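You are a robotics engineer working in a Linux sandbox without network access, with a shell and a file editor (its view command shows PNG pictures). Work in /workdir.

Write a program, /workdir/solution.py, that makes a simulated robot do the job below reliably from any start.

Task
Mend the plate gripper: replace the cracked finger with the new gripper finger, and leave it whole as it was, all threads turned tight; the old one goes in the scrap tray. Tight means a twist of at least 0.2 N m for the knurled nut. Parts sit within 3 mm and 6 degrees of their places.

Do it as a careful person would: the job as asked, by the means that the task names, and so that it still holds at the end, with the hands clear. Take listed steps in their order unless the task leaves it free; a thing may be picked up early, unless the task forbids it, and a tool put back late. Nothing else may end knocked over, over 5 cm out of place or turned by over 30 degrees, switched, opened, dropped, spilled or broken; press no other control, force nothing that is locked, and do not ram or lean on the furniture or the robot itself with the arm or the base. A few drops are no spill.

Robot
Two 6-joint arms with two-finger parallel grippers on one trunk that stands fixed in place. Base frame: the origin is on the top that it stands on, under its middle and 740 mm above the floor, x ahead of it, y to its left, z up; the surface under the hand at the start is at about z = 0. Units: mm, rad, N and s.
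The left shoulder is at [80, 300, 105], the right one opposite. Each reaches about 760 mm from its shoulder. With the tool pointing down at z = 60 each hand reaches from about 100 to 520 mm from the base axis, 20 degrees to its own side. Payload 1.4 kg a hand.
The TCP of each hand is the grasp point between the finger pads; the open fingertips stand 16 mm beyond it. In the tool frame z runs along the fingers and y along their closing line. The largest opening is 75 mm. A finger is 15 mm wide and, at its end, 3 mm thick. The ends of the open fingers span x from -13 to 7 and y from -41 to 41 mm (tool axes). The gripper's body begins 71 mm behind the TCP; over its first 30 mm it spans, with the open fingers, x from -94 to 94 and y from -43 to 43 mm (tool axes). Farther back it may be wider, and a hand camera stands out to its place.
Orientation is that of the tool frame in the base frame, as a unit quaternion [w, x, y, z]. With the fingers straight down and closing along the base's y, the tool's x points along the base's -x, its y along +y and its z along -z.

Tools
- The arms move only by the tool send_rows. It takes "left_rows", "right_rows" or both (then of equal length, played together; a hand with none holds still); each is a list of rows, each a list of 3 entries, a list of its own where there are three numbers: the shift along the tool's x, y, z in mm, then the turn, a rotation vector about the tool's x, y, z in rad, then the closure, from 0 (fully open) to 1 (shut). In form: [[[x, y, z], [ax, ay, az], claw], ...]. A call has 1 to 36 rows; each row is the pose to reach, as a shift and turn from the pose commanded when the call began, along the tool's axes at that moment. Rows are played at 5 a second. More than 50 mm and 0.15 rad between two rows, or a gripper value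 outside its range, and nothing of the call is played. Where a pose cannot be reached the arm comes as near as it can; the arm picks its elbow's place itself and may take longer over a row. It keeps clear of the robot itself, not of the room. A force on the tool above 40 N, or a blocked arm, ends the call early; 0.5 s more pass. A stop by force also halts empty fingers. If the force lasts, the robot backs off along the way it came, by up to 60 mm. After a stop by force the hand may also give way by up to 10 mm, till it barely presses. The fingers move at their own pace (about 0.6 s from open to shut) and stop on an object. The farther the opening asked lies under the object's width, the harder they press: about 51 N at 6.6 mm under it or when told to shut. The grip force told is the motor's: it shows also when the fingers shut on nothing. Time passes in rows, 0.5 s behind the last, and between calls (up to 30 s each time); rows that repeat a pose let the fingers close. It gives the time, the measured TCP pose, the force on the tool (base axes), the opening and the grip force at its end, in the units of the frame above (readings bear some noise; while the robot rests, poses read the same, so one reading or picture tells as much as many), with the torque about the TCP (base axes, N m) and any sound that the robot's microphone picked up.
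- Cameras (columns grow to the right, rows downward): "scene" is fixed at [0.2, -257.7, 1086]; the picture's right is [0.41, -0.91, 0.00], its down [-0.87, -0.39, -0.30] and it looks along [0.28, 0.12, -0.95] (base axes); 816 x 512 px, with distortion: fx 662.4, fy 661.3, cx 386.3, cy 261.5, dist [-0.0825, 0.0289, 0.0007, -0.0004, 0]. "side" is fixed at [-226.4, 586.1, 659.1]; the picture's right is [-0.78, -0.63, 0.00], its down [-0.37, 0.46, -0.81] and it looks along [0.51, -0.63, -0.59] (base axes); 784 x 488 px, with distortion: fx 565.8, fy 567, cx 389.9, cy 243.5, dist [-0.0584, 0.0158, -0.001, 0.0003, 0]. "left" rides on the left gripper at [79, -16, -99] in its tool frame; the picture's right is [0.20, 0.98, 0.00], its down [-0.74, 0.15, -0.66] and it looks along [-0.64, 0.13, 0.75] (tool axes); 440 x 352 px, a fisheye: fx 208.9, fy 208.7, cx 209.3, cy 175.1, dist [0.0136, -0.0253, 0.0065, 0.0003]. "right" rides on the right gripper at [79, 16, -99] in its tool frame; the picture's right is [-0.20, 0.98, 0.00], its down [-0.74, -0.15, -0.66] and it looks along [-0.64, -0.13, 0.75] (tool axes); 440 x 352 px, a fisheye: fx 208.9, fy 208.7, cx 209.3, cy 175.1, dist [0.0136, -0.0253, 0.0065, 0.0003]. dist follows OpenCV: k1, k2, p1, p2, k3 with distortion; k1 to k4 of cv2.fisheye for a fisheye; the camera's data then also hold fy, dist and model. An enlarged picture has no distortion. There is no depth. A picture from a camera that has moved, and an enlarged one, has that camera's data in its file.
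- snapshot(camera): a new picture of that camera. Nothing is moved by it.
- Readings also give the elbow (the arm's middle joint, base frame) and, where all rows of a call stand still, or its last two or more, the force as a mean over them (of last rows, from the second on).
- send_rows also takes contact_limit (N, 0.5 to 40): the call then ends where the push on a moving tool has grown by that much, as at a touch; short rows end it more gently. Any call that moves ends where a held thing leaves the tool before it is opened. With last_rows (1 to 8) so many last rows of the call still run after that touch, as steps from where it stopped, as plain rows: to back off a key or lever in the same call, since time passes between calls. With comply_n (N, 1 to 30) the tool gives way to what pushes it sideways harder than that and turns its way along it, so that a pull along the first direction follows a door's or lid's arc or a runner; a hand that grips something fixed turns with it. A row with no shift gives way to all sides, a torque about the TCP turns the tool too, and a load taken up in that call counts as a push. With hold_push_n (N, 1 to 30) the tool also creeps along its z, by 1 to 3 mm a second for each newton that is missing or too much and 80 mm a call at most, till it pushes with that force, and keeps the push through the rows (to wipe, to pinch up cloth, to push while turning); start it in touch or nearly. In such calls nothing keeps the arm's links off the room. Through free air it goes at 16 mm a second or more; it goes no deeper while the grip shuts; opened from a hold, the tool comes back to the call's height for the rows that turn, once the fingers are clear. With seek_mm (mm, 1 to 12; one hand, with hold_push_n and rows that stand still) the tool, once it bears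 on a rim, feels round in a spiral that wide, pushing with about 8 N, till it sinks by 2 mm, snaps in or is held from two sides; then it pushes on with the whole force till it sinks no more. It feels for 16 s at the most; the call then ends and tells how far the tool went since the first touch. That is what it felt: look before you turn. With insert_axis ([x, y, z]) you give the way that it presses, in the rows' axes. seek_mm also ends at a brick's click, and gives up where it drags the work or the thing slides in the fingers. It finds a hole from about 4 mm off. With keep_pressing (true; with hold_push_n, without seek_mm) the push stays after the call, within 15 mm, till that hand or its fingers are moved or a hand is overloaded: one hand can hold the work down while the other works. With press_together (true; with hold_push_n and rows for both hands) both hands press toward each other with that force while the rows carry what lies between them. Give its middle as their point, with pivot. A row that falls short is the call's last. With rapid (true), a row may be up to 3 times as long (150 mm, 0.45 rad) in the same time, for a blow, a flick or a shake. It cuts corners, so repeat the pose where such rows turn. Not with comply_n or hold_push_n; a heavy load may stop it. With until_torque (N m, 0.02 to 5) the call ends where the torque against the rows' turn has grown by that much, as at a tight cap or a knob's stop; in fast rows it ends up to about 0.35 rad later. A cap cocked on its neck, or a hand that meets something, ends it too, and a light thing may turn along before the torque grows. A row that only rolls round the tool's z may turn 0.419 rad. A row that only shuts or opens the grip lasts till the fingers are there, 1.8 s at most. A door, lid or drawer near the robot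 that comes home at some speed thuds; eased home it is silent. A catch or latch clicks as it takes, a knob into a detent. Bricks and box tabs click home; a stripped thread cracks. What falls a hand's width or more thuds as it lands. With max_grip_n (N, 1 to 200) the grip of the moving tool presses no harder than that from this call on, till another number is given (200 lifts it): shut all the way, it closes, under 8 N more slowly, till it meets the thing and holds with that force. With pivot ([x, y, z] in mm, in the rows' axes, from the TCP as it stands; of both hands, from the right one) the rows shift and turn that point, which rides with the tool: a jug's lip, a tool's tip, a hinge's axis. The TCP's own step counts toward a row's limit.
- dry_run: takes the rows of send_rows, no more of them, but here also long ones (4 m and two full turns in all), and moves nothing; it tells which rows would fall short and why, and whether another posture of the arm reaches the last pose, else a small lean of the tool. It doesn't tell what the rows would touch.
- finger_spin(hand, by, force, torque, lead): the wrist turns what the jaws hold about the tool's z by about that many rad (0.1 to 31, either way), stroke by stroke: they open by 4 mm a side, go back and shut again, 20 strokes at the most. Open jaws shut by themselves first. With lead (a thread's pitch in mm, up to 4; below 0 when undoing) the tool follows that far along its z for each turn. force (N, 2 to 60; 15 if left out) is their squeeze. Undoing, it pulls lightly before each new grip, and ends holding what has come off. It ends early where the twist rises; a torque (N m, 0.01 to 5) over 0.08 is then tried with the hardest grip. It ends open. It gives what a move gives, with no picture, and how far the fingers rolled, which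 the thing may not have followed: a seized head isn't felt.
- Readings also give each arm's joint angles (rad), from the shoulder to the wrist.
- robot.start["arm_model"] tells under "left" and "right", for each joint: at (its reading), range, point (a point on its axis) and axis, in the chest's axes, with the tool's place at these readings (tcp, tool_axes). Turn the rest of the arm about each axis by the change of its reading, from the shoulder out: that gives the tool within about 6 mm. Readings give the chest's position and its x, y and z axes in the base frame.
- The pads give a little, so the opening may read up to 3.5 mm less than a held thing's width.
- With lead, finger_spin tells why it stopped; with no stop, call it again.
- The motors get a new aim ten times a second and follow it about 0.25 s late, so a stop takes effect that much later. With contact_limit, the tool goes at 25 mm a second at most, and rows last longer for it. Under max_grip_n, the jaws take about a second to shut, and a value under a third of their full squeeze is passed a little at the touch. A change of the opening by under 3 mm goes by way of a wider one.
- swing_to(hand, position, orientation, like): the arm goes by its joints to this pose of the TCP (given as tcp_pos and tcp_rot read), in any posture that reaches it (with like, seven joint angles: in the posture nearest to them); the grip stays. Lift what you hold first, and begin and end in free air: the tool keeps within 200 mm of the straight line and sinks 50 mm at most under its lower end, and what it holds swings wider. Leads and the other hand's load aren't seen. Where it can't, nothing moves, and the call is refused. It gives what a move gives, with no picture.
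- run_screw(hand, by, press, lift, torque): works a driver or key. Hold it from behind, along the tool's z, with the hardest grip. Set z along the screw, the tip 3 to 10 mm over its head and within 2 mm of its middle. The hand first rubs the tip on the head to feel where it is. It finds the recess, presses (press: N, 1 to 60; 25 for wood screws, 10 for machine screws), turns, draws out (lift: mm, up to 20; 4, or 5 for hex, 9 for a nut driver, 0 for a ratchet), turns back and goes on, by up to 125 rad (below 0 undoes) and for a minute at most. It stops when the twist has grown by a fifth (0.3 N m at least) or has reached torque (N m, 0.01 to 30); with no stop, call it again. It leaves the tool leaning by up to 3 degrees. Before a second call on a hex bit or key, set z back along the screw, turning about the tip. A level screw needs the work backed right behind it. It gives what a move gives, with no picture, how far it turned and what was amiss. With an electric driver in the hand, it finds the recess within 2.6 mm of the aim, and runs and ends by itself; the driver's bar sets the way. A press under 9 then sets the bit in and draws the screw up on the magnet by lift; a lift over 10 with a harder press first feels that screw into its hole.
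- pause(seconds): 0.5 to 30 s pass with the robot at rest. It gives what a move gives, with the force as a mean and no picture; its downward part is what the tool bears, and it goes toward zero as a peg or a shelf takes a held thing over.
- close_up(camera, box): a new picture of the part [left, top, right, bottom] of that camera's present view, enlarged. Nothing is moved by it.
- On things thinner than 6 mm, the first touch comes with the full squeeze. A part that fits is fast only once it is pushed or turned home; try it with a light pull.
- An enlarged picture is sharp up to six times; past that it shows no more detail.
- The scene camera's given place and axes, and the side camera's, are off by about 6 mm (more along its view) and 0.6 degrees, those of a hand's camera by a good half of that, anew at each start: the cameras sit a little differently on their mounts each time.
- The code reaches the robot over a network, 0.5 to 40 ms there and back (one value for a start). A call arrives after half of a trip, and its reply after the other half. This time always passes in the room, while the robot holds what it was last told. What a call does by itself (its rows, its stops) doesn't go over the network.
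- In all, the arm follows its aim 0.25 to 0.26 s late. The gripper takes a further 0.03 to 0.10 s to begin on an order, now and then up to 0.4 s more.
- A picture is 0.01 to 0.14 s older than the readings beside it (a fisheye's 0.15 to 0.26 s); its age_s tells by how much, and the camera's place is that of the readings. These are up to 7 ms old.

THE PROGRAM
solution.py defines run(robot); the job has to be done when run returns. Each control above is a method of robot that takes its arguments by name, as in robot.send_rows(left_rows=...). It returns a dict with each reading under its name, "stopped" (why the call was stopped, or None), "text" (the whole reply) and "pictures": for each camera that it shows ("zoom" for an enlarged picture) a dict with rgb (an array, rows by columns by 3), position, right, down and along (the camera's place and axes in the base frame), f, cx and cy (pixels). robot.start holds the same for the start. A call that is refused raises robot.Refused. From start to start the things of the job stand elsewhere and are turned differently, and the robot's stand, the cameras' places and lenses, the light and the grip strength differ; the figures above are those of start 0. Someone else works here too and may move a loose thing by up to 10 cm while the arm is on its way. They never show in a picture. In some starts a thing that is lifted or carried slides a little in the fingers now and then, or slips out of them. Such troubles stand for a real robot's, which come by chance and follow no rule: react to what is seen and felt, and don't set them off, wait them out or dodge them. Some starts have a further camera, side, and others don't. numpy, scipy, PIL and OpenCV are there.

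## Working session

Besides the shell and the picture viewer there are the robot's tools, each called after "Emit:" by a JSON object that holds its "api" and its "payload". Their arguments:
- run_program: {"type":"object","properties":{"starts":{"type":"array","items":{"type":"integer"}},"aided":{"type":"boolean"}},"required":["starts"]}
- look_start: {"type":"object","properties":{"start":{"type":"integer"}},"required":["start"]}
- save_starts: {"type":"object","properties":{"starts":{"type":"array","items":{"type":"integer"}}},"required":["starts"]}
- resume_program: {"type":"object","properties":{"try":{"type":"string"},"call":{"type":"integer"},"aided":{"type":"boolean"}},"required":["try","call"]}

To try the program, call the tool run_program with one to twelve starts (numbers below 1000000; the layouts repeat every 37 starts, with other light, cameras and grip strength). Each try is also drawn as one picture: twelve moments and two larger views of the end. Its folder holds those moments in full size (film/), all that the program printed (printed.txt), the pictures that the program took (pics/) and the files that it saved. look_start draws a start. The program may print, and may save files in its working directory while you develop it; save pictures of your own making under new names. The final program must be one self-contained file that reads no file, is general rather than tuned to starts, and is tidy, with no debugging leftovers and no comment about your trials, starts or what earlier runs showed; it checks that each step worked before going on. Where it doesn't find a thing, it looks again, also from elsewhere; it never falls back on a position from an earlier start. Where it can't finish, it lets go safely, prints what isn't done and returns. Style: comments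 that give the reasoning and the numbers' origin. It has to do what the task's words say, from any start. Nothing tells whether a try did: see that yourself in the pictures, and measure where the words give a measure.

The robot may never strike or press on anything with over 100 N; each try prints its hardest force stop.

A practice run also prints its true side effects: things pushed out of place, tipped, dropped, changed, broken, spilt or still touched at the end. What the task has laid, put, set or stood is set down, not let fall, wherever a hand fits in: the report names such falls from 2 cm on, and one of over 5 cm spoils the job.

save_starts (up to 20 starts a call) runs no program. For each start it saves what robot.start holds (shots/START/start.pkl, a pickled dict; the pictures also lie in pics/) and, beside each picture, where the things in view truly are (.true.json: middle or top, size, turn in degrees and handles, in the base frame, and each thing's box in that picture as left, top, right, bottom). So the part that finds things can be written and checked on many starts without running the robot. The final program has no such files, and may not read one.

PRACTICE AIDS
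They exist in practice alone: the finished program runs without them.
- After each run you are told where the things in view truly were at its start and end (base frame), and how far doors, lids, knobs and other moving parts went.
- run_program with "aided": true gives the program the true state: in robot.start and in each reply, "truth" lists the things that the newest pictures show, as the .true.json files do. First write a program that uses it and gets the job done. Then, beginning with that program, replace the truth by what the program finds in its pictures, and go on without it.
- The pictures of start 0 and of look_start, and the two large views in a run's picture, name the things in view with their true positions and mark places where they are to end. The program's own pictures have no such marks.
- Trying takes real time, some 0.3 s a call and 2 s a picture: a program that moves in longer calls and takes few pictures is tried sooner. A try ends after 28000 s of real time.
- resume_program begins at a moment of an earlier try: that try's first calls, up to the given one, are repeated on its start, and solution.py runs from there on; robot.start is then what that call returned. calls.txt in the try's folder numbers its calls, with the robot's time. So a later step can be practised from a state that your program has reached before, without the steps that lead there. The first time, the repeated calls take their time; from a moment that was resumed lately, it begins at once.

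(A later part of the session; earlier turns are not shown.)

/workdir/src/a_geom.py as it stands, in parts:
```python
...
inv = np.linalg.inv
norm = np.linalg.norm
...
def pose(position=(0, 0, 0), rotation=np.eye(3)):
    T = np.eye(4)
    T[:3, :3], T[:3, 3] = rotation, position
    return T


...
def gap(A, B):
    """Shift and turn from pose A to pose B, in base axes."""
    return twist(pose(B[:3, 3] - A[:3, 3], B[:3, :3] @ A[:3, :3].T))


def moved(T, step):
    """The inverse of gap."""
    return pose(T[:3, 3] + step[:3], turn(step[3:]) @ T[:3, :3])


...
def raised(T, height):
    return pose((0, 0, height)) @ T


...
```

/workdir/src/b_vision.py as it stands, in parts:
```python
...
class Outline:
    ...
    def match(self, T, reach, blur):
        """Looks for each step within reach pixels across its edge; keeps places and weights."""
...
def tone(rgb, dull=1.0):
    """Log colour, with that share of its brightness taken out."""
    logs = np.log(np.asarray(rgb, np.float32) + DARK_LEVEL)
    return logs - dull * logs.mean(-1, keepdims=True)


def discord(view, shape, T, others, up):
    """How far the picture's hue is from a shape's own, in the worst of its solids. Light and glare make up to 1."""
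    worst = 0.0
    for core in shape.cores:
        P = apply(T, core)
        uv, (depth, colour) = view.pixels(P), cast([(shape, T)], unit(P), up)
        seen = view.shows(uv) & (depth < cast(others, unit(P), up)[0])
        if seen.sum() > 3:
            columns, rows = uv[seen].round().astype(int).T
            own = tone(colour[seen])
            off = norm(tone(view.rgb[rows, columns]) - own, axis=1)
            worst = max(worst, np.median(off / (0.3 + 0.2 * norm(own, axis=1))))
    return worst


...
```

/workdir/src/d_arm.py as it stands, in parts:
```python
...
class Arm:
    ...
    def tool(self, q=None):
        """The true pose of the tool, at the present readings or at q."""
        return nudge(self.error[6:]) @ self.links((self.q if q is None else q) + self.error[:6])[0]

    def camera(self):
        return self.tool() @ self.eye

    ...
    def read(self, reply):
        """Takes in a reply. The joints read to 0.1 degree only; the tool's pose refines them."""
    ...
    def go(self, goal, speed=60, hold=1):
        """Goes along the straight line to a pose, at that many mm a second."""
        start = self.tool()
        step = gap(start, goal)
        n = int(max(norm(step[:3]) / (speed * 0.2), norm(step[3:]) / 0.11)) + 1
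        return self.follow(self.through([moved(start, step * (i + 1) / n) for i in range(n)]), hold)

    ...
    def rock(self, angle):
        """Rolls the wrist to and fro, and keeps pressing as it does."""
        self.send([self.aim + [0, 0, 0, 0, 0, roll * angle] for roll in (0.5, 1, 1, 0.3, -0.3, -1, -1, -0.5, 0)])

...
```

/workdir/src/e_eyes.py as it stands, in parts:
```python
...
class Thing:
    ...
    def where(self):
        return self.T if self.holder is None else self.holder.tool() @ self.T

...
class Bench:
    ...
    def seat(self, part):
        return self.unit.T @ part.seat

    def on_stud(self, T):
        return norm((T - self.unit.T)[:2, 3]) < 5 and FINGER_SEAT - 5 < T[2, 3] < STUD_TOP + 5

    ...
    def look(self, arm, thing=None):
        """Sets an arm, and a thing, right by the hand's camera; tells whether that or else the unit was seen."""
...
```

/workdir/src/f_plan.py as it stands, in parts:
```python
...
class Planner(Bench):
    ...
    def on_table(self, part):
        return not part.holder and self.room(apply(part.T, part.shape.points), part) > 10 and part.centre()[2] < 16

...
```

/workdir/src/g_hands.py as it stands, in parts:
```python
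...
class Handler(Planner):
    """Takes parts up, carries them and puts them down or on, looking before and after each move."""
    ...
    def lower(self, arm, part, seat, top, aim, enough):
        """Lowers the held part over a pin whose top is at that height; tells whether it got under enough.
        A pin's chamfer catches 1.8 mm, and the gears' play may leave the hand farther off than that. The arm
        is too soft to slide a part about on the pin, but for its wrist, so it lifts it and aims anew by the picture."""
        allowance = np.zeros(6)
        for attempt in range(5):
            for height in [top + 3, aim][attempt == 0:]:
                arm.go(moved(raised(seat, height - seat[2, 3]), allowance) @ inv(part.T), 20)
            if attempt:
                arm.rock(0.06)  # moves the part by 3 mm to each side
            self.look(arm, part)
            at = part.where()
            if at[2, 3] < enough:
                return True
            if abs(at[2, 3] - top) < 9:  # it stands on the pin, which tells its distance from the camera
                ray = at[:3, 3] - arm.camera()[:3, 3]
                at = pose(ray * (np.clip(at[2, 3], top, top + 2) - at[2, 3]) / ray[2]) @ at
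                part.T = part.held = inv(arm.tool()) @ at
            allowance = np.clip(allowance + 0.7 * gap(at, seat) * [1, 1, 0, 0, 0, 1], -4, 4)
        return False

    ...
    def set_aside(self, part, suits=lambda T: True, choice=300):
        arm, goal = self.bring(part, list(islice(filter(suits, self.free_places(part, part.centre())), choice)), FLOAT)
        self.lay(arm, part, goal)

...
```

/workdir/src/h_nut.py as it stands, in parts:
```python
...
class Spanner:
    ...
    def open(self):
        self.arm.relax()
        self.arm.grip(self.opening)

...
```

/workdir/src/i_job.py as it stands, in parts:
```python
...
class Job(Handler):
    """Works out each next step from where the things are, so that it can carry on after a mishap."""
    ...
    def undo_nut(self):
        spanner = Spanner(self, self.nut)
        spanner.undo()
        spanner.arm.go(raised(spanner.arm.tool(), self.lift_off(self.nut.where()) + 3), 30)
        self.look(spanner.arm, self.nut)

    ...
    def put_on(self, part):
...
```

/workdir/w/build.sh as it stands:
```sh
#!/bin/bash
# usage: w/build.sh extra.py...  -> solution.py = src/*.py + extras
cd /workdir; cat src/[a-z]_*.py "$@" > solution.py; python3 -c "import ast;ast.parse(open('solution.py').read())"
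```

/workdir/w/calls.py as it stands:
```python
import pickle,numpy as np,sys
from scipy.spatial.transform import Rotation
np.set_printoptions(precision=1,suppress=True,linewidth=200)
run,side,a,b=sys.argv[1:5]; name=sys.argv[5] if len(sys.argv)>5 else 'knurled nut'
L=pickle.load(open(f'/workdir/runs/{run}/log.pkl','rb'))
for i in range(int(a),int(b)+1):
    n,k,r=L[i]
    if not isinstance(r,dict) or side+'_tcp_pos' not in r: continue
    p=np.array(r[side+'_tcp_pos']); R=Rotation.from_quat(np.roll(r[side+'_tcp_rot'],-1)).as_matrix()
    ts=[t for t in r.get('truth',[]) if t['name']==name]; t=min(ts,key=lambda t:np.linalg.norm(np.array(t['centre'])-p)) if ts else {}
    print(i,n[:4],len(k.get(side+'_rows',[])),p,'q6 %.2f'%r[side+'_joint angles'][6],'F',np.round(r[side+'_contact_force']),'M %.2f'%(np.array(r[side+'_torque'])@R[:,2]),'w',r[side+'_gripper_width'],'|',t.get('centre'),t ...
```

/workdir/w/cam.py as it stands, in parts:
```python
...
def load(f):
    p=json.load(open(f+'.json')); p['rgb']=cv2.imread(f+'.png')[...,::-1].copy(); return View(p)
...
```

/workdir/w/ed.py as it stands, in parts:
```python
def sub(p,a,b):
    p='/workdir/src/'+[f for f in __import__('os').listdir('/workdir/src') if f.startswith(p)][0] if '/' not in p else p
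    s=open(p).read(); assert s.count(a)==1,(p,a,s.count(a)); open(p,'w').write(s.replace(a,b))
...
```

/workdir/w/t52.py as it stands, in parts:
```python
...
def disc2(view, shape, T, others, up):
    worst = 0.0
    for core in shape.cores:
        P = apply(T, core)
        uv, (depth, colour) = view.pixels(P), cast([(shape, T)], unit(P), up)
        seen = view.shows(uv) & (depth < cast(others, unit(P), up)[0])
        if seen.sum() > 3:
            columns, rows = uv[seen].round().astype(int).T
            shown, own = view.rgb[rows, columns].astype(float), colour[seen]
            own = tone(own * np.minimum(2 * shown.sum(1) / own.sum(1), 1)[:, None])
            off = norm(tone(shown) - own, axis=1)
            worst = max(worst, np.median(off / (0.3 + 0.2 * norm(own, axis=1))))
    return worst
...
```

```bash
cd /workdir; cp -r src w/src_bak6; cat w/ed.py; cat w/x30.py | head -30; python3 - <<'E'
exec(open('/workdir/w/ed.py').read())
sub('b_','''            own = tone(colour[seen])
            off = norm(tone(view.rgb[rows, columns]) - own, axis=1)
''','''            shown, own = view.rgb[rows, columns].astype(float), colour[seen]
            own = tone(own * np.minimum(2 * shown.sum(1) / own.sum(1), 1)[:, None])  # deep shade dulls any hue
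            off = norm(tone(shown) - own, axis=1)
''')
sub('g_','''        allowance = np.zeros(6)
        for attempt in range(5):
            for height in [top + 3, aim][attempt == 0:]:
                arm.go(moved(raised(seat, height - seat[2, 3]), allowance) @ inv(part.T), 20)
            if attempt:
                arm.rock(0.06)  # moves the part by 3 mm to each side
''','''        def go_to(height):
            arm.go(moved(raised(seat, height - seat[2, 3]), allowance) @ inv(part.T), 20)

        allowance = np.zeros(6)
        for attempt in range(5):
            if attempt:
                go_to(top + 5)
                go_to(top - 6)
                arm.rock(0.06)  # under so light a push it moves the part by 2 mm to each side
            go_to(aim)
''')
E
cat > w/x35.py <<'E'

# ---- experiment: A/B of lower
_new_lower=Handler.lower
def _old_lower(self, arm, part, seat, top, aim, enough):
    allowance = np.zeros(6)
    for attempt in range(5):
        for height in [top + 3, aim][attempt == 0:]:
            arm.go(moved(raised(seat, height - seat[2, 3]), allowance) @ inv(part.T), 20)
        if attempt:
            arm.rock(0.06)
        self.look(arm, part)
        at = part.where()
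        if at[2, 3] < enough:
            return True
        if abs(at[2, 3] - top) < 9:
            ray = at[:3, 3] - arm.camera()[:3, 3]
            at = pose(ray * (np.clip(at[2, 3], top, top + 2) - at[2, 3]) / ray[2]) @ at
            part.T = part.held = inv(arm.tool()) @ at
        allowance = np.clip(allowance + 0.7 * gap(at, seat) * [1, 1, 0, 0, 0, 1], -4, 4)
    return False
_K=[0]
def _lower(self,*a): 
    print('VARIANT','AB'[_K[0]%2]); return (_old_lower,_new_lower)[_K[0]%2](self,*a)
Handler.lower=_lower
def _step(self):
    if not self.nut.holder and self.on_stud(self.nut.T): self.undo_nut()
    elif not self.on_table(self.nut): self.set_aside(self.nut)
    elif self.robot.clock>1000: return False
    elif not self.on_table(self.clamp): self.set_aside(self.clamp)
    else:
        _K[0]+=1; self.fitted=[]; self.put_on(self.clamp)
    return True
Job.step=_step
E
w/build.sh w/x35.py w/devhook.py w/trace.py
```

```text
def sub(p,a,b):
    p='/workdir/src/'+[f for f in __import__('os').listdir('/workdir/src') if f.startswith(p)][0] if '/' not in p else p
    s=open(p).read(); assert s.count(a)==1,(p,a,s.count(a)); open(p,'w').write(s.replace(a,b))
def between(p,a,b,new):
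    """replaces from a up to (not including) b"""
    p='/workdir/src/'+[f for f in __import__('os').listdir('/workdir/src') if f.startswith(p)][0] if '/' not in p else p
    s=open(p).read(); assert s.count(a)==1,(p,a,s.count(a)); i=s.index(a); k=s.index(b,i+1) if b else len(s)
    open(p,'w').write(s[:i]+new+s[k:])

# drop experiment: let go of the new finger on its way, and see how the recovery does
CAP=1000
class Drop(Job):
    def insert(self,arm,part,seat):
        if part is not self.new: return Job.insert(self,arm,part,seat)
        goal=raised(seat,STUD_TOP+14-seat[2,3])@inv(part.T)
        c=self.route(arm,goal) or self.route(arm,goal,3)
        path=[q for a,b in zip([arm.q]+c,c) for q in arm.between(a,b,24)]
        n=max(1,int(len(path)*RNG.uniform(0.05,0.6)))
        arm.follow(path[:n])
        for _ in range(6):
            T=raised(arm.tool(),RNG.uniform(0,25))@nudge([0,0,0,RNG.choice([-1,1])*RNG.uniform(0.3,0.75),0,0])
            pts=apply(T,arm.hull(40))
            if arm.joints(T,arm.q) is not None and min(self.room(pts),pts[:,2].min())>10:
                arm.go(T); break
        print('DROP from',part.centre().round(),'roll',round(np.degrees(roll_of(part.where()))),'t',self.robot.clock)
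        arm.grip(arm.opening+25); arm.grip(0)
        print('still held?',arm.opening); return False
    def work(self):
        for _ in range(4):
            try: return Job.work(self)
            except Trouble as e: print('GAVE UP',e); return
def run(robot):
    global RNG
    RNG=np.random.default_rng(int(abs(robot.start['left_tcp_pos'][0]*1000+robot.start['right_tcp_pos'][2]*10))%100000)
    job=Drop(robot); job.work()
```

Emit:
{"api": "run_program", "payload": {"starts": [151,188,225,145,146,147,148,149,150,152,153,154], "aided": true}}

```text
start 151: the program ran to its end; ended at 1046 s after 808 calls; force stops 1, the hardest at 40 N; side effects: none; picture: runs/045_start151/film.png
truly, at the start (base frame, mm): gripper finger middle [379.0, 34.0, 42.0], turned -135.0 degrees; finger clamp middle [343.0, 70.0, 52.0], turned 45.0 degrees; gripper finger middle [576.0, 91.0, 23.0], turned 43.0 degrees; finger clamp middle [425.0, 152.0, 52.0], turned 45.0 degrees; knurled nut middle [335.0, 78.0, 65.0], turned 45.0 degrees; knurled nut middle [417.0, 160.0, 65.0], turned 45.0 degrees; cracked finger middle [461.0, 116.0, 42.0], turned 45.0 degrees; scrap top [218.0, 27.0, 4.0], turned 62.0 degrees; leaflet middle [453.0, 511.0, 133.0], turned 32.0 degrees; spares rest middle [575.0, 92.0, 9.0], turned 43.0 degrees; scrap tray middle [218.0, 27.0, 15.0], turned 62.0 degrees
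truly, at the end (base frame, mm): gripper finger middle [379.0, 34.0, 42.0], turned -135.0 degrees; finger clamp middle [343.0, 70.0, 52.0], turned 45.0 degrees; gripper finger middle [576.0, 91.0, 23.0], turned 43.0 degrees; finger clamp middle [425.0, 152.0, 52.0], turned 45.0 degrees; knurled nut middle [335.0, 78.0, 65.0], turned 45.0 degrees; knurled nut middle [432.0, 277.0, 9.0], turned 100.0 degrees; cracked finger middle [461.0, 116.0, 42.0], turned 45.0 degrees; scrap top [218.0, 27.0, 4.0], turned 62.0 degrees; leaflet middle [453.0, 511.0, 133.0], turned 32.0 degrees; scrap tray middle [218.0, 27.0, 15.0], turned 62.0 degrees; spares rest middle [575.0, 92.0, 9.0], turned 43.0 degrees
Not done: the cracked finger is not in the tray; the new finger is not fitted; the knurled

start 188: the program ran to its end; ended at 1025 s after 824 calls; force stops 0; side effects: none; picture: runs/045_start188/film.png
truly, at the start (base frame, mm): gripper finger middle [379.0, 34.0, 42.0], turned -135.0 degrees; finger clamp middle [343.0, 70.0, 52.0], turned 45.0 degrees; gripper finger middle [576.0, 91.0, 23.0], turned 43.0 degrees; finger clamp middle [425.0, 152.0, 52.0], turned 45.0 degrees; knurled nut middle [335.0, 78.0, 65.0], turned 45.0 degrees; knurled nut middle [417.0, 160.0, 65.0], turned 45.0 degrees; cracked finger middle [461.0, 116.0, 42.0], turned 45.0 degrees; scrap top [218.0, 27.0, 4.0], turned 62.0 degrees; leaflet middle [453.0, 511.0, 133.0], turned 32.0 degrees; spares rest middle [575.0, 92.0, 9.0], turned 43.0 degrees; scrap tray middle [218.0, 27.0, 15.0], turned 62.0 degrees
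truly, at the end (base frame, mm): gripper finger middle [379.0, 34.0, 42.0], turned -135.0 degrees; finger clamp middle [343.0, 70.0, 52.0], turned 45.0 degrees; gripper finger middle [576.0, 91.0, 23.0], turned 43.0 degrees; finger clamp middle [425.0, 152.0, 52.0], turned 44.0 degrees; knurled nut middle [335.0, 78.0, 65.0], turned 45.0 degrees; knurled nut middle [423.0, 270.0, 9.0], turned -179.0 degrees; cracked finger middle [461.0, 116.0, 42.0], turned 45.0 degrees; scrap top [218.0, 27.0, 4.0], turned 62.0 degrees; leaflet middle [453.0, 511.0, 133.0], turned 32.0 degrees; scrap tray middle [218.0, 27.0, 15.0], turned 62.0 degrees; spares rest middle [575.0, 92.0, 9.0], turned 43.0 degrees
Not done: the cracked finger is not in the tray; the new finger is not fitted; the knurled

start 225: the program ran to its end; ended at 1014 s after 794 calls; force stops 0; side effects: none; picture: runs/045_start225/film.png
truly, at the start (base frame, mm): gripper finger middle [379.0, 34.0, 42.0], turned -135.0 degrees; finger clamp middle [343.0, 70.0, 52.0], turned 45.0 degrees; gripper finger middle [576.0, 91.0, 23.0], turned 43.0 degrees; finger clamp middle [425.0, 152.0, 52.0], turned 45.0 degrees; knurled nut middle [335.0, 78.0, 65.0], turned 45.0 degrees; knurled nut middle [417.0, 160.0, 65.0], turned 45.0 degrees; cracked finger middle [461.0, 116.0, 42.0], turned 45.0 degrees; scrap top [218.0, 27.0, 4.0], turned 62.0 degrees; leaflet middle [453.0, 511.0, 133.0], turned 32.0 degrees; spares rest middle [575.0, 92.0, 9.0], turned 43.0 degrees; scrap tray middle [218.0, 27.0, 15.0], turned 62.0 degrees
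truly, at the end (base frame, mm): gripper finger middle [379.0, 34.0, 42.0], turned -135.0 degrees; finger clamp middle [343.0, 70.0, 52.0], turned 45.0 degrees; gripper finger middle [576.0, 91.0, 23.0], turned 43.0 degrees; finger clamp middle [425.0, 152.0, 52.0], turned 45.0 degrees; knurled nut middle [335.0, 78.0, 65.0], turned 45.0 degrees; knurled nut middle [450.0, 257.0, 9.0], turned 99.0 degrees; cracked finger middle [461.0, 116.0, 42.0], turned 45.0 degrees; scrap top [218.0, 27.0, 4.0], turned 62.0 degrees; leaflet middle [453.0, 511.0, 133.0], turned 32.0 degrees; scrap tray middle [218.0, 27.0, 15.0], turned 62.0 degrees; spares rest middle [575.0, 92.0, 9.0], turned 43.0 degrees
Not done: the cracked finger is not in the tray; the new finger is not fitted; the knurled

start 145: the program ran to its end; ended at 1045 s after 775 calls; force stops 0; side effects: none; picture: runs/045_start145/film.png
truly, at the start (base frame, mm): gripper finger middle [207.0, 58.0, 42.0], turned 90.0 degrees; finger clamp middle [257.0, 58.0, 52.0], turned -90.0 degrees; gripper finger middle [186.0, -193.0, 23.0], turned -69.0 degrees; finger clamp middle [257.0, -58.0, 52.0], turned -90.0 degrees; knurled nut middle [268.0, 58.0, 65.0], turned -90.0 degrees; knurled nut middle [268.0, -58.0, 65.0], turned -90.0 degrees; cracked finger middle [207.0, -58.0, 42.0], turned -90.0 degrees; scrap top [281.0, 214.0, 4.0], turned -102.0 degrees; leaflet middle [454.0, -328.0, 133.0], turned -101.0 degrees; scrap tray middle [281.0, 214.0, 15.0], turned -102.0 degrees; spares rest middle [187.0, -193.0, 9.0], turned -69.0 degrees
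truly, at the end (base frame, mm): gripper finger middle [207.0, 58.0, 42.0], turned 90.0 degrees; finger clamp middle [257.0, 58.0, 52.0], turned -90.0 degrees; gripper finger middle [186.0, -193.0, 23.0], turned -69.0 degrees; finger clamp middle [257.0, -58.0, 52.0], turned -90.0 degrees; knurled nut middle [268.0, 58.0, 65.0], turned -90.0 degrees; knurled nut middle [316.0, -140.0, 9.0], turned -56.0 degrees; cracked finger middle [207.0, -58.0, 42.0], turned -90.0 degrees; scrap top [281.0, 214.0, 4.0], turned -102.0 degrees; spares rest middle [187.0, -193.0, 9.0], turned -69.0 degrees; scrap tray middle [281.0, 214.0, 15.0], turned -102.0 degrees; leaflet middle [454.0, -328.0, 133.0], turned -101.0 degrees
Not done: the cracked finger is not in the tray; the new finger is not fitted; the knurled

start 146: the program ran to its end; ended at 1009 s after 732 calls; force stops 0; side effects: none; picture: runs/045_start146/film.png
truly, at the start (base frame, mm): gripper finger middle [207.0, 108.0, 42.0], turned 90.0 degrees; finger clamp middle [257.0, 108.0, 52.0], turned -90.0 degrees; gripper finger middle [206.0, -119.0, 23.0], turned -123.0 degrees; finger clamp middle [257.0, -8.0, 52.0], turned -90.0 degrees; knurled nut middle [268.0, 108.0, 65.0], turned -90.0 degrees; knurled nut middle [268.0, -8.0, 65.0], turned -90.0 degrees; cracked finger middle [207.0, -8.0, 42.0], turned -90.0 degrees; scrap top [361.0, 268.0, 4.0], turned -61.0 degrees; scrap tray middle [361.0, 268.0, 15.0], turned -61.0 degrees; spares rest middle [207.0, -120.0, 9.0], turned -123.0 degrees; leaflet middle [509.0, -106.0, 133.0], turned -111.0 degrees
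truly, at the end (base frame, mm): gripper finger middle [207.0, 108.0, 42.0], turned 90.0 degrees; finger clamp middle [257.0, 108.0, 52.0], turned -90.0 degrees; gripper finger middle [206.0, -119.0, 23.0], turned -123.0 degrees; finger clamp middle [300.0, 360.0, 5.0], turned -59.0 degrees; knurled nut middle [268.0, 108.0, 65.0], turned -90.0 degrees; knurled nut middle [331.0, -99.0, 9.0], turned 81.0 degrees; cracked finger middle [207.0, -9.0, 42.0], turned -90.0 degrees; scrap top [361.0, 268.0, 4.0], turned -61.0 degrees; scrap tray middle [361.0, 268.0, 15.0], turned -61.0 degrees; spares rest middle [207.0, -120.0, 9.0], turned -123.0 degrees
Not done: the cracked finger is not in the tray; the new finger is not fitted; the knurled

start 147: the program ran to its end; ended at 1021 s after 773 calls; force stops 0; side effects: none; picture: runs/045_start147/film.png
truly, at the start (base frame, mm): gripper finger middle [157.0, 8.0, 42.0], turned 90.0 degrees; finger clamp middle [207.0, 8.0, 52.0], turned -90.0 degrees; gripper finger middle [223.0, -233.0, 23.0], turned -90.0 degrees; finger clamp middle [207.0, -108.0, 52.0], turned -90.0 degrees; knurled nut middle [218.0, 8.0, 65.0], turned -90.0 degrees; knurled nut middle [218.0, -108.0, 65.0], turned -90.0 degrees; cracked finger middle [157.0, -108.0, 42.0], turned -90.0 degrees; scrap top [237.0, 180.0, 4.0], turned -73.0 degrees; spares rest middle [224.0, -233.0, 9.0], turned -90.0 degrees; leaflet middle [451.0, -390.0, 133.0], turned -96.0 degrees; scrap tray middle [237.0, 180.0, 15.0], turned -73.0 degrees
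truly, at the end (base frame, mm): gripper finger middle [157.0, 8.0, 42.0], turned 90.0 degrees; finger clamp middle [207.0, 8.0, 52.0], turned -90.0 degrees; gripper finger middle [223.0, -233.0, 23.0], turned -90.0 degrees; finger clamp middle [265.0, -435.0, 5.0], turned -31.0 degrees; knurled nut middle [218.0, 8.0, 65.0], turned -90.0 degrees; knurled nut middle [282.0, -310.0, 9.0], turned -98.0 degrees; cracked finger middle [157.0, -107.0, 42.0], turned -91.0 degrees; scrap top [237.0, 180.0, 4.0], turned -73.0 degrees; spares rest middle [224.0, -233.0, 9.0], turned -90.0 degrees; scrap tray middle [237.0, 180.0, 15.0], turned -73.0 degrees; leaflet middle [451.0, -390.0, 133.0], turned -96.0 degrees
Not done: the cracked finger is not in the tray; the new finger is not fitted; the knurled

start 148: the program ran to its end; ended at 1021 s after 781 calls; force stops 0; side effects: none; picture: runs/045_start148/film.png
truly, at the start (base frame, mm): gripper finger middle [257.0, 58.0, 42.0], turned 90.0 degrees; finger clamp middle [307.0, 58.0, 52.0], turned -90.0 degrees; gripper finger middle [261.0, -190.0, 23.0], turned -122.0 degrees; finger clamp middle [307.0, -58.0, 52.0], turned -90.0 degrees; knurled nut middle [318.0, 58.0, 65.0], turned -90.0 degrees; knurled nut middle [318.0, -58.0, 65.0], turned -90.0 degrees; cracked finger middle [257.0, -58.0, 42.0], turned -90.0 degrees; scrap top [319.0, 237.0, 4.0], turned -120.0 degrees; scrap tray middle [319.0, 237.0, 15.0], turned -120.0 degrees; leaflet middle [559.0, -326.0, 133.0], turned -80.0 degrees; spares rest middle [262.0, -191.0, 9.0], turned -122.0 degrees
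truly, at the end (base frame, mm): gripper finger middle [257.0, 58.0, 42.0], turned 90.0 degrees; finger clamp middle [307.0, 58.0, 52.0], turned -90.0 degrees; gripper finger middle [261.0, -190.0, 23.0], turned -122.0 degrees; finger clamp middle [334.0, -343.0, 5.0], turned -91.0 degrees; knurled nut middle [318.0, 58.0, 65.0], turned -90.0 degrees; knurled nut middle [353.0, -265.0, 9.0], turned 81.0 degrees; cracked finger middle [257.0, -57.0, 42.0], turned -90.0 degrees; scrap top [319.0, 237.0, 4.0], turned -120.0 degrees; spares rest middle [262.0, -191.0, 9.0], turned -122.0 degrees; scrap tray middle [319.0, 237.0, 15.0], turned -120.0 degrees
Not done: the cracked finger is not in the tray; the new finger is not fitted; the knurled

start 149: the program ran to its end; ended at 1019 s after 806 calls; force stops 0; side effects: none; picture: runs/045_start149/film.png
truly, at the start (base frame, mm): gripper finger middle [257.0, 8.0, 42.0], turned 90.0 degrees; finger clamp middle [307.0, 8.0, 52.0], turned -90.0 degrees; gripper finger middle [302.0, -218.0, 23.0], turned -97.0 degrees; finger clamp middle [307.0, -108.0, 52.0], turned -90.0 degrees; knurled nut middle [318.0, 8.0, 65.0], turned -90.0 degrees; knurled nut middle [318.0, -108.0, 65.0], turned -90.0 degrees; cracked finger middle [257.0, -108.0, 42.0], turned -90.0 degrees; scrap top [211.0, 155.0, 4.0], turned -112.0 degrees; spares rest middle [304.0, -219.0, 9.0], turned -97.0 degrees; leaflet middle [600.0, -306.0, 133.0], turned -93.0 degrees; scrap tray middle [211.0, 155.0, 15.0], turned -112.0 degrees
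truly, at the end (base frame, mm): gripper finger middle [257.0, 8.0, 42.0], turned 90.0 degrees; finger clamp middle [307.0, 8.0, 52.0], turned -90.0 degrees; gripper finger middle [302.0, -218.0, 23.0], turned -97.0 degrees; finger clamp middle [419.0, -307.0, 5.0], turned -31.0 degrees; knurled nut middle [318.0, 8.0, 65.0], turned -90.0 degrees; knurled nut middle [320.0, -302.0, 9.0], turned -90.0 degrees; cracked finger middle [256.0, -107.0, 42.0], turned -91.0 degrees; scrap top [211.0, 155.0, 4.0], turned -112.0 degrees; spares rest middle [304.0, -219.0, 9.0], turned -97.0 degrees; scrap tray middle [211.0, 155.0, 15.0], turned -112.0 degrees
Not done: the cracked finger is not in the tray; the new finger is not fitted; the knurled

start 150: the program ran to its end; ended at 1014 s after 830 calls; force stops 0; side effects: none; picture: runs/045_start150/film.png
truly, at the start (base frame, mm): gripper finger middle [257.0, 108.0, 42.0], turned 90.0 degrees; finger clamp middle [307.0, 108.0, 52.0], turned -90.0 degrees; gripper finger middle [241.0, -104.0, 23.0], turned -102.0 degrees; finger clamp middle [307.0, -8.0, 52.0], turned -90.0 degrees; knurled nut middle [318.0, 108.0, 65.0], turned -90.0 degrees; knurled nut middle [318.0, -8.0, 65.0], turned -90.0 degrees; cracked finger middle [257.0, -8.0, 42.0], turned -90.0 degrees; scrap top [298.0, 275.0, 4.0], turned -107.0 degrees; scrap tray middle [298.0, 275.0, 15.0], turned -107.0 degrees; leaflet middle [595.0, -216.0, 133.0], turned -96.0 degrees; spares rest middle [242.0, -104.0, 9.0], turned -102.0 degrees
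truly, at the end (base frame, mm): gripper finger middle [257.0, 108.0, 42.0], turned 90.0 degrees; finger clamp middle [307.0, 108.0, 52.0], turned -90.0 degrees; gripper finger middle [241.0, -104.0, 23.0], turned -102.0 degrees; finger clamp middle [307.0, -8.0, 52.0], turned -90.0 degrees; knurled nut middle [318.0, 108.0, 65.0], turned -90.0 degrees; knurled nut middle [374.0, -93.0, 9.0], turned 25.0 degrees; cracked finger middle [257.0, -6.0, 42.0], turned -92.0 degrees; scrap top [298.0, 275.0, 4.0], turned -107.0 degrees; scrap tray middle [298.0, 275.0, 15.0], turned -107.0 degrees
Not done: the cracked finger is not in the tray; the new finger is not fitted; the knurled

start 152: the program ran to its end; ended at 1023 s after 862 calls; force stops 0; side effects: none; picture: runs/045_start152/film.png
truly, at the start (base frame, mm): gripper finger middle [257.0, 8.0, 42.0], turned 90.0 degrees; finger clamp middle [307.0, 8.0, 52.0], turned -90.0 degrees; gripper finger middle [196.0, -202.0, 23.0], turned -117.0 degrees; finger clamp middle [307.0, -108.0, 52.0], turned -90.0 degrees; knurled nut middle [318.0, 8.0, 65.0], turned -90.0 degrees; knurled nut middle [318.0, -108.0, 65.0], turned -90.0 degrees; cracked finger middle [257.0, -108.0, 42.0], turned -90.0 degrees; scrap top [217.0, 131.0, 4.0], turned -81.0 degrees; leaflet middle [555.0, -344.0, 133.0], turned -78.0 degrees; spares rest middle [197.0, -203.0, 9.0], turned -117.0 degrees; scrap tray middle [217.0, 131.0, 15.0], turned -81.0 degrees
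truly, at the end (base frame, mm): gripper finger middle [257.0, 8.0, 42.0], turned 90.0 degrees; finger clamp middle [307.0, 8.0, 52.0], turned -90.0 degrees; gripper finger middle [196.0, -202.0, 23.0], turned -117.0 degrees; finger clamp middle [326.0, -250.0, 5.0], turned -121.0 degrees; knurled nut middle [318.0, 8.0, 65.0], turned -90.0 degrees; knurled nut middle [344.0, -187.0, 9.0], turned -65.0 degrees; cracked finger middle [257.0, -108.0, 42.0], turned -90.0 degrees; scrap top [217.0, 131.0, 4.0], turned -81.0 degrees; spares rest middle [197.0, -203.0, 9.0], turned -117.0 degrees; scrap tray middle [217.0, 131.0, 15.0], turned -81.0 degrees
Not done: the cracked finger is not in the tray; the new finger is not fitted; the knurled

start 153: the program ran to its end; ended at 1032 s after 840 calls; force stops 0; side effects: none; picture: runs/045_start153/film.png
truly, at the start (base frame, mm): gripper finger middle [257.0, 58.0, 42.0], turned 90.0 degrees; finger clamp middle [307.0, 58.0, 52.0], turned -90.0 degrees; gripper finger middle [299.0, -172.0, 23.0], turned -117.0 degrees; finger clamp middle [307.0, -58.0, 52.0], turned -90.0 degrees; knurled nut middle [318.0, 58.0, 65.0], turned -90.0 degrees; knurled nut middle [318.0, -58.0, 65.0], turned -90.0 degrees; cracked finger middle [257.0, -58.0, 42.0], turned -90.0 degrees; scrap top [395.0, 192.0, 4.0], turned -81.0 degrees; scrap tray middle [395.0, 192.0, 15.0], turned -81.0 degrees; spares rest middle [301.0, -173.0, 9.0], turned -117.0 degrees; leaflet middle [610.0, -230.0, 133.0], turned -84.0 degrees
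truly, at the end (base frame, mm): gripper finger middle [257.0, 58.0, 42.0], turned 90.0 degrees; finger clamp middle [307.0, 58.0, 52.0], turned -90.0 degrees; gripper finger middle [299.0, -172.0, 23.0], turned -117.0 degrees; finger clamp middle [307.0, -58.0, 52.0], turned -88.0 degrees; knurled nut middle [318.0, 58.0, 65.0], turned -90.0 degrees; knurled nut middle [434.0, -210.0, 9.0], turned 111.0 degrees; cracked finger middle [257.0, -59.0, 42.0], turned -88.0 degrees; scrap top [395.0, 192.0, 4.0], turned -81.0 degrees; spares rest middle [301.0, -173.0, 9.0], turned -117.0 degrees
Not done: the cracked finger is not in the tray; the new finger is not fitted; the knurled

start 154: the program ran to its end; ended at 1052 s after 832 calls; force stops 0; side effects: none; picture: runs/045_start154/film.png
truly, at the start (base frame, mm): gripper finger middle [257.0, 8.0, 42.0], turned 90.0 degrees; finger clamp middle [307.0, 8.0, 52.0], turned -90.0 degrees; gripper finger middle [388.0, -216.0, 23.0], turned -97.0 degrees; finger clamp middle [307.0, -108.0, 52.0], turned -90.0 degrees; knurled nut middle [318.0, 8.0, 65.0], turned -90.0 degrees; knurled nut middle [318.0, -108.0, 65.0], turned -90.0 degrees; cracked finger middle [257.0, -108.0, 42.0], turned -90.0 degrees; scrap top [305.0, 167.0, 4.0], turned -107.0 degrees; spares rest middle [390.0, -216.0, 9.0], turned -97.0 degrees; scrap tray middle [305.0, 167.0, 15.0], turned -107.0 degrees; leaflet middle [600.0, -250.0, 133.0], turned -85.0 degrees
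truly, at the end (base frame, mm): gripper finger middle [257.0, 8.0, 42.0], turned 90.0 degrees; finger clamp middle [307.0, 8.0, 52.0], turned -90.0 degrees; gripper finger middle [388.0, -216.0, 23.0], turned -97.0 degrees; finger clamp middle [307.0, -108.0, 52.0], turned -91.0 degrees; knurled nut middle [318.0, 8.0, 65.0], turned -90.0 degrees; knurled nut middle [308.0, -287.0, 9.0], turned -69.0 degrees; cracked finger middle [256.0, -108.0, 42.0], turned -90.0 degrees; scrap top [305.0, 167.0, 4.0], turned -107.0 degrees; scrap tray middle [305.0, 167.0, 15.0], turned -107.0 degrees; spares rest middle [390.0, -216.0, 9.0], turned -97.0 degrees
Not done: the cracked finger is not in the tray; the new finger is not fitted; the knurled
```

```bash
cd /workdir; cat > w/t53.py <<'E'
import sys,glob,re,collections
st=collections.defaultdict(list)
for d in sorted(sum([glob.glob('/workdir/runs/%s_*'%p) for p in sys.argv[1:]],[])):
    try: T=open(d+'/trace.txt').read().split('\n')
    except: continue
    calls=[]; var=''; row=[]
    for l in T:
        if l.startswith('VARIANT'): calls=[]; var=l[-1]
        m=re.match(r'\s+fit\d+ \[(\d+)\] measure',l)
        if m and m[1] not in calls: calls.append(m[1])
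        m=re.match(r'\s+lower (\w+) (.*?)  ([\d.]+) .*\((True|False)',l)
        if m:
            s=str(len(calls))+('' if m[4]=='True' else 'F'); st[(m[2],m[3],var)].append(s); row.append(('|'+var if m[3][0]=='7' else '')+s); calls=[]
        if l.startswith('!!') or 'seated' in l and 'False' in l or 'stopped' in l: row.append(' <'+l.strip()[:70]+'> ')
    print(d[-8:],''.join(row))
for k,v in sorted(st.items()): print(k,sorted(collections.Counter(v).items()))
E
python3 w/t53.py 045
```

```text
start145 |B11|A23|B12|A11|B23|A11|B11|A21|B22|A12
start146 |B31|A11|B11|A13|B22|A11|B11|A21|B11
start147 |B11|A11|B11|A11|B12|A22|B12|A11|B22|A11
start148 |B21|A11|B11|A12|B32|A11|B12|A22|B11|A21
start149 |B22|A21|B12|A12|B31|A11|B11|A11|B11|A11
start150 |B12|A12|B21|A21|B23|A11|B11|A21|B21|A22
start151 |B25F|A51|B1 <[347] ('send_rows', 509.5, ['stopped in row 7 (left hand): the force o> 1|A31|B21|A41|B21|A21|B41
start152 |B11|A12|B11|A21|B12|A22|B11|A12|B11|A12|B11
start153 |B23|A21|B21|A12|B12|A11|B22|A21|B21|A13
start154 |B11|A12|B12|A21|B11|A11|B11|A21|B11|A12|B31
start188 |B31|A21|B31|A32|B23|A13|B22|A31|B21
start225 |B31|A21|B12|A12|B5F|A22|B32|A22|B21
('clamp', '56.00', 'A') [('1', 34), ('2', 18), ('3', 4)]
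('clamp', '56.00', 'B') [('1', 38), ('2', 18), ('3', 4), ('5F', 1)]
('clamp', '70.00', 'A') [('1', 30), ('2', 21), ('3', 3), ('4', 1), ('5', 1)]
('clamp', '70.00', 'B') [('1', 32), ('2', 20), ('3', 8), ('4', 1), ('5F', 1)]
```

```bash
cd /workdir; python3 w/calls.py 045_start151 left 336 354 clamp | cut -c1-200; grep -n -B6 -A6 "the force o" runs/045_start151/trace.txt | cut -c1-230
```

```text
338 send 5 [424.2 152.4  88. ] q6 -0.41 F [ 8. -3.  1.] M -0.09 w 24.8 | None None   
339 paus 0 [424.4 152.3  88.1] q6 -0.41 F [ 8. -5.  2.] M -0.10 w 24.8 | None None   
342 send 3 [424.7 151.6  86.7] q6 -0.42 F [-9.  3. -2.] M -0.09 w 24.8 | None None   
343 send 5 [425.2 151.8  75.8] q6 -0.42 F [ 1. -1.  3.] M -0.04 w 24.8 | None None   
344 paus 0 [425.3 151.8  75.6] q6 -0.42 F [ 0. -1.  2.] M -0.01 w 24.8 | None None   
347 send 7 [424.4 151.3  63.9] q6 -0.41 F [ 0. -0.  2.] M 0.02 w 24.8 | None None  row 7  force on t
348 swin 0 [424.5 151.4  64. ] q6 -0.41 F [-0.  1. -0.] M -0.01 w 24.8 | None None   
349 paus 0 [424.5 151.4  64. ] q6 -0.41 F [-0.  0.  0.] M -0.02 w 24.8 | None None   
352 send 1 [424.5 151.4  64. ] q6 -0.41 F [0. 0. 0.] M 0.03 w 24.8 | None None   
353 send 3 [424.6 151.5  64.1] q6 -0.41 F [0. 0. 0.] M 0.02 w 42.8 | None None   
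354 send 5 [424.8 152.7  94.5] q6 -0.41 F [-0. -0. -3.] M -0.08 w 42.8 | None None   
162-VARIANT B
163-   fit108 [346] locate  0.73/419 d [ 0.3  0.3 -1.2] [ 0.1  0.1 -0. ]
164-   fit109 [346] measure clamp 0.80/92 d [-0.6 -0.2 -0.8] [ 0.4  0.4 -0.5]
165-   fit110 [346] measure clamp 0.73/83 d [-1.3 -0.2 -1.3] [ 1.   0.8 -1. ]
166-  lower left clamp  70.00 63.00 66.50: (True, 't', 506.0, array([ 0.62,  0.66, 13.31,  0.01, -0.  , -0.01]), ([425.0, 151.0, 64.0], 45.0, 1))
167-VARIANT B
168:   [347] ('send_rows', 509.5, ['stopped in row 7 (left hand): the force on the tool passed its limit at 40 N (the readings are from after the stop); the commanded pose is now the measured one'])
169-   fit111 [351] locate  0.68/392 d [-0.1  0.9  0.7] [-0.3 -0.2 -0.2]
170-   fit112 [351] measure clamp 0.79/84 d [0.8 0.1 1.1] [-0.7 -1.   0.7]
171-   fit113 [351] measure clamp 0.81/85 d [3.4 0.9 3.3] [-1.2 -2.2  1.4]
172-  lower left clamp  56.00 44.30 50.30: (True, 't', 511.3, array([ 2.08,  0.34,  2.33, -0.01, -0.02,  0.01]), ([425.0, 152.0, 52.0], 45.0, 0))
173-   fit114 [357] locate  0.78/537 d [ 0.3 -1.3  1.4] [-0.2 -0.1  0.2]
174-   fit115 [357] measure clamp 0.91/90 d [ 0.2 -0.2 -0.3] [0.1 1.3 0. ]
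```

```bash
cd /workdir; for s in 151 188 225 147 152; do echo == $s; grep -h "plan clamp  0" runs/045_start$s/trace.txt | head -2 | cut -c1-160; grep -h "lower .* 70.00" runs/045_start$s/trace.txt | sed 's/.*array(\[//; s/\]).*//' | awk -F, '{printf "(%s %s %s) ",$1,$2,$3} END{print ""}' | tr -s ' '; done
```

```text
== 151
  plan clamp  0.00: ('left', 'final', array([427., 142.,  47.]), 136, 'grip', array([-11. ,   0. ,  16.2,  -3.1,   0. ,   0.4]))
  plan clamp  0.00: ('left', 'final', array([427., 142.,  47.]), 136, 'grip', array([-11. ,   0. ,  16.2,  -3.1,   0. ,   0.4]))
( 0.99 -0.73 11.94) ( 2.23 -0.14 14.86) ( 0.62 0.66 13.31) ( 2.08 0.46 12.69) (-0.11 -0.2 13.92) ( 1.91 -0.34 13.8 ) ( 1.23 -0.25 13.79) ( 1.14 0.36 12.24) ( 1.97 -0.4 11.77) 
== 188
  plan clamp  0.00: ('left', 'final', array([433., 167.,  47.]), 135, 'grip', array([-11. ,   0. ,  16.2,  -3.1,   0. ,   0.4]))
  plan clamp  0.00: ('left', 'final', array([433., 167.,  47.]), 135, 'grip', array([-11. ,   0. ,  16.2,  -3.1,   0. ,   0.4]))
( 1.39 0.23 13.46) ( 1.02 0.41 11.24) ( 0.43 -0.91 12.72) ( 0.61 -0.73 15.39) (-0.61 0.29 12.75) ( 0.77 0.37 15.65) ( 0.08 0.55 15.05) ( 1.78 -0.1 12.58) ( 0.62 0.14 13.67) 
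== 225
  plan clamp  0.00: ('left', 'final', array([410., 163.,  47.]), 136, 'grip', array([-11. ,   0. ,  16.2,  -3.1,   0. ,   0. ]))
  plan clamp  0.00: ('left', 'final', array([410., 163.,  47.]), 136, 'grip', array([-11. ,   0. ,  16.2,  -3.1,   0. ,   0.4]))
(-0.3 -0.15 13.56) (-0.23 0.22 13.11) ( 0.97 -0.46 14.21) ( 1.37 -0.07 13.38) ( 0.79 1.8 22.7 ) ( 0.65 -0.61 13.04) ( 0.64 -0.37 12.62) ( 0.95 -0.9 14.81) (-0.09 -0.54 13.24) 
== 147
  plan clamp  0.00: ('right', 'final', array([226., -94.,  47.]), 1, 'grip', array([-11. ,   0. ,  16.2,   0. ,   3.1,   0. ]))
  plan clamp  0.00: ('right', 'final', array([226., -94.,  47.]), 1, 'grip', array([-11. ,   0. ,  16.2,   0. ,   3.1,   0. ]))
( 0.56 0.17 14.9 ) ( 0.01 0.41 14.68) ( 0.58 -0.32 15.78) (-0.05 -0.38 14.84) (-0.57 -1.2 16.62) (-0.34 0.19 13.2 ) ( 0.15 -0.36 14.61) ( 0.24 -0.32 15.58) ( 0.45 0.55 14.88) ( 0.86 0.04 13.9 ) 
== 152
  plan clamp  0.00: ('right', 'final', array([310., -99.,  47.]), 0, 'grip', array([-11. ,   0. ,  16.2,   0. ,   3.1,   0. ]))
  plan clamp  0.00: ('right', 'final', array([310., -99.,  47.]), 0, 'grip', array([-11. ,   0. ,  16.2,   0. ,   3.1,   0. ]))
( 0.31 -0.2 13.91) ( 0.57 0.19 14.91) ( 0.2 -0.05 15.42) (-0.11 -0.19 12.86) ( 0.17 -0.6 14.66) ( 0.29 -0.47 10.69) (-0.28 -0.71 15.2 ) (-0.43 0.48 16.91) (-0.33 0.45 15.74) (-0.12 0.44 15.86) (-0.48 -0.51 17.27) 
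```

```bash
cd /workdir; cat > w/t54.py <<'E'
import sys,glob,pickle,re,collections,numpy as np
H=collections.Counter()
for d in sorted(glob.glob('/workdir/runs/045_*')):
    L=pickle.load(open(d+'/log.pkl','rb')); inside=False; seen=set(); last=None
    for l in open(d+'/trace.txt'):
        if l.startswith('VARIANT'): inside=True; idx=[]
        m=re.match(r'\s+fit\d+ \[(\d+)\] measure clamp',l)
        if m and inside and int(m[1]) not in idx: idx.append(int(m[1]))
        m=re.match(r'\s+lower (\w+) (.*?)  ([\d.]+) .*\((True|False)',l)
        if m:
            inside=False
            for i in idx[:-1]:
                r=L[i][2]; p=L[i-2][2]; side=m[1]; tcp=np.array(p[side+'_tcp_pos'])
                ts=[t for t in r.get('truth',[]) if t['name']=='finger clamp']
                if ts: t=min(ts,key=lambda t:np.linalg.norm(np.array(t['centre'])-tcp)); H[(m[3],t['centre'][2])]+=1
print(sorted(H.items()))
E
python3 w/t54.py
```

```text
[(('56.00', 52.0), 6), (('56.00', 53.0), 1), (('56.00', 54.0), 1), (('56.00', 58.0), 1), (('56.00', 62.0), 47), (('70.00', 71.0), 1), (('70.00', 73.0), 1), (('70.00', 75.0), 66), (('70.00', 76.0), 9)]
```

```bash
cd /workdir; cp w/src_bak6/g_hands.py src/g_hands.py; python3 - <<'E'
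exec(open('/workdir/w/ed.py').read())
sub('g_','''                at = pose(ray * (np.clip(at[2, 3], top, top + 2) - at[2, 3]) / ray[2]) @ at
''','''                at = pose(ray * (top + 0.5 - at[2, 3]) / ray[2]) @ at
''')
E
diff -r w/src_bak6 src; w/build.sh w/x35.py w/devhook.py w/trace.py
```

```text
diff -r w/src_bak6/b_vision.py src/b_vision.py
203,204c203,205
<             own = tone(colour[seen])
<             off = norm(tone(view.rgb[rows, columns]) - own, axis=1)
---
>             shown, own = view.rgb[rows, columns].astype(float), colour[seen]
>             own = tone(own * np.minimum(2 * shown.sum(1) / own.sum(1), 1)[:, None])  # deep shade dulls any hue
>             off = norm(tone(shown) - own, axis=1)
diff -r w/src_bak6/g_hands.py src/g_hands.py
116c116
<                 at = pose(ray * (np.clip(at[2, 3], top, top + 2) - at[2, 3]) / ray[2]) @ at
---
>                 at = pose(ray * (top + 0.5 - at[2, 3]) / ray[2]) @ at
```

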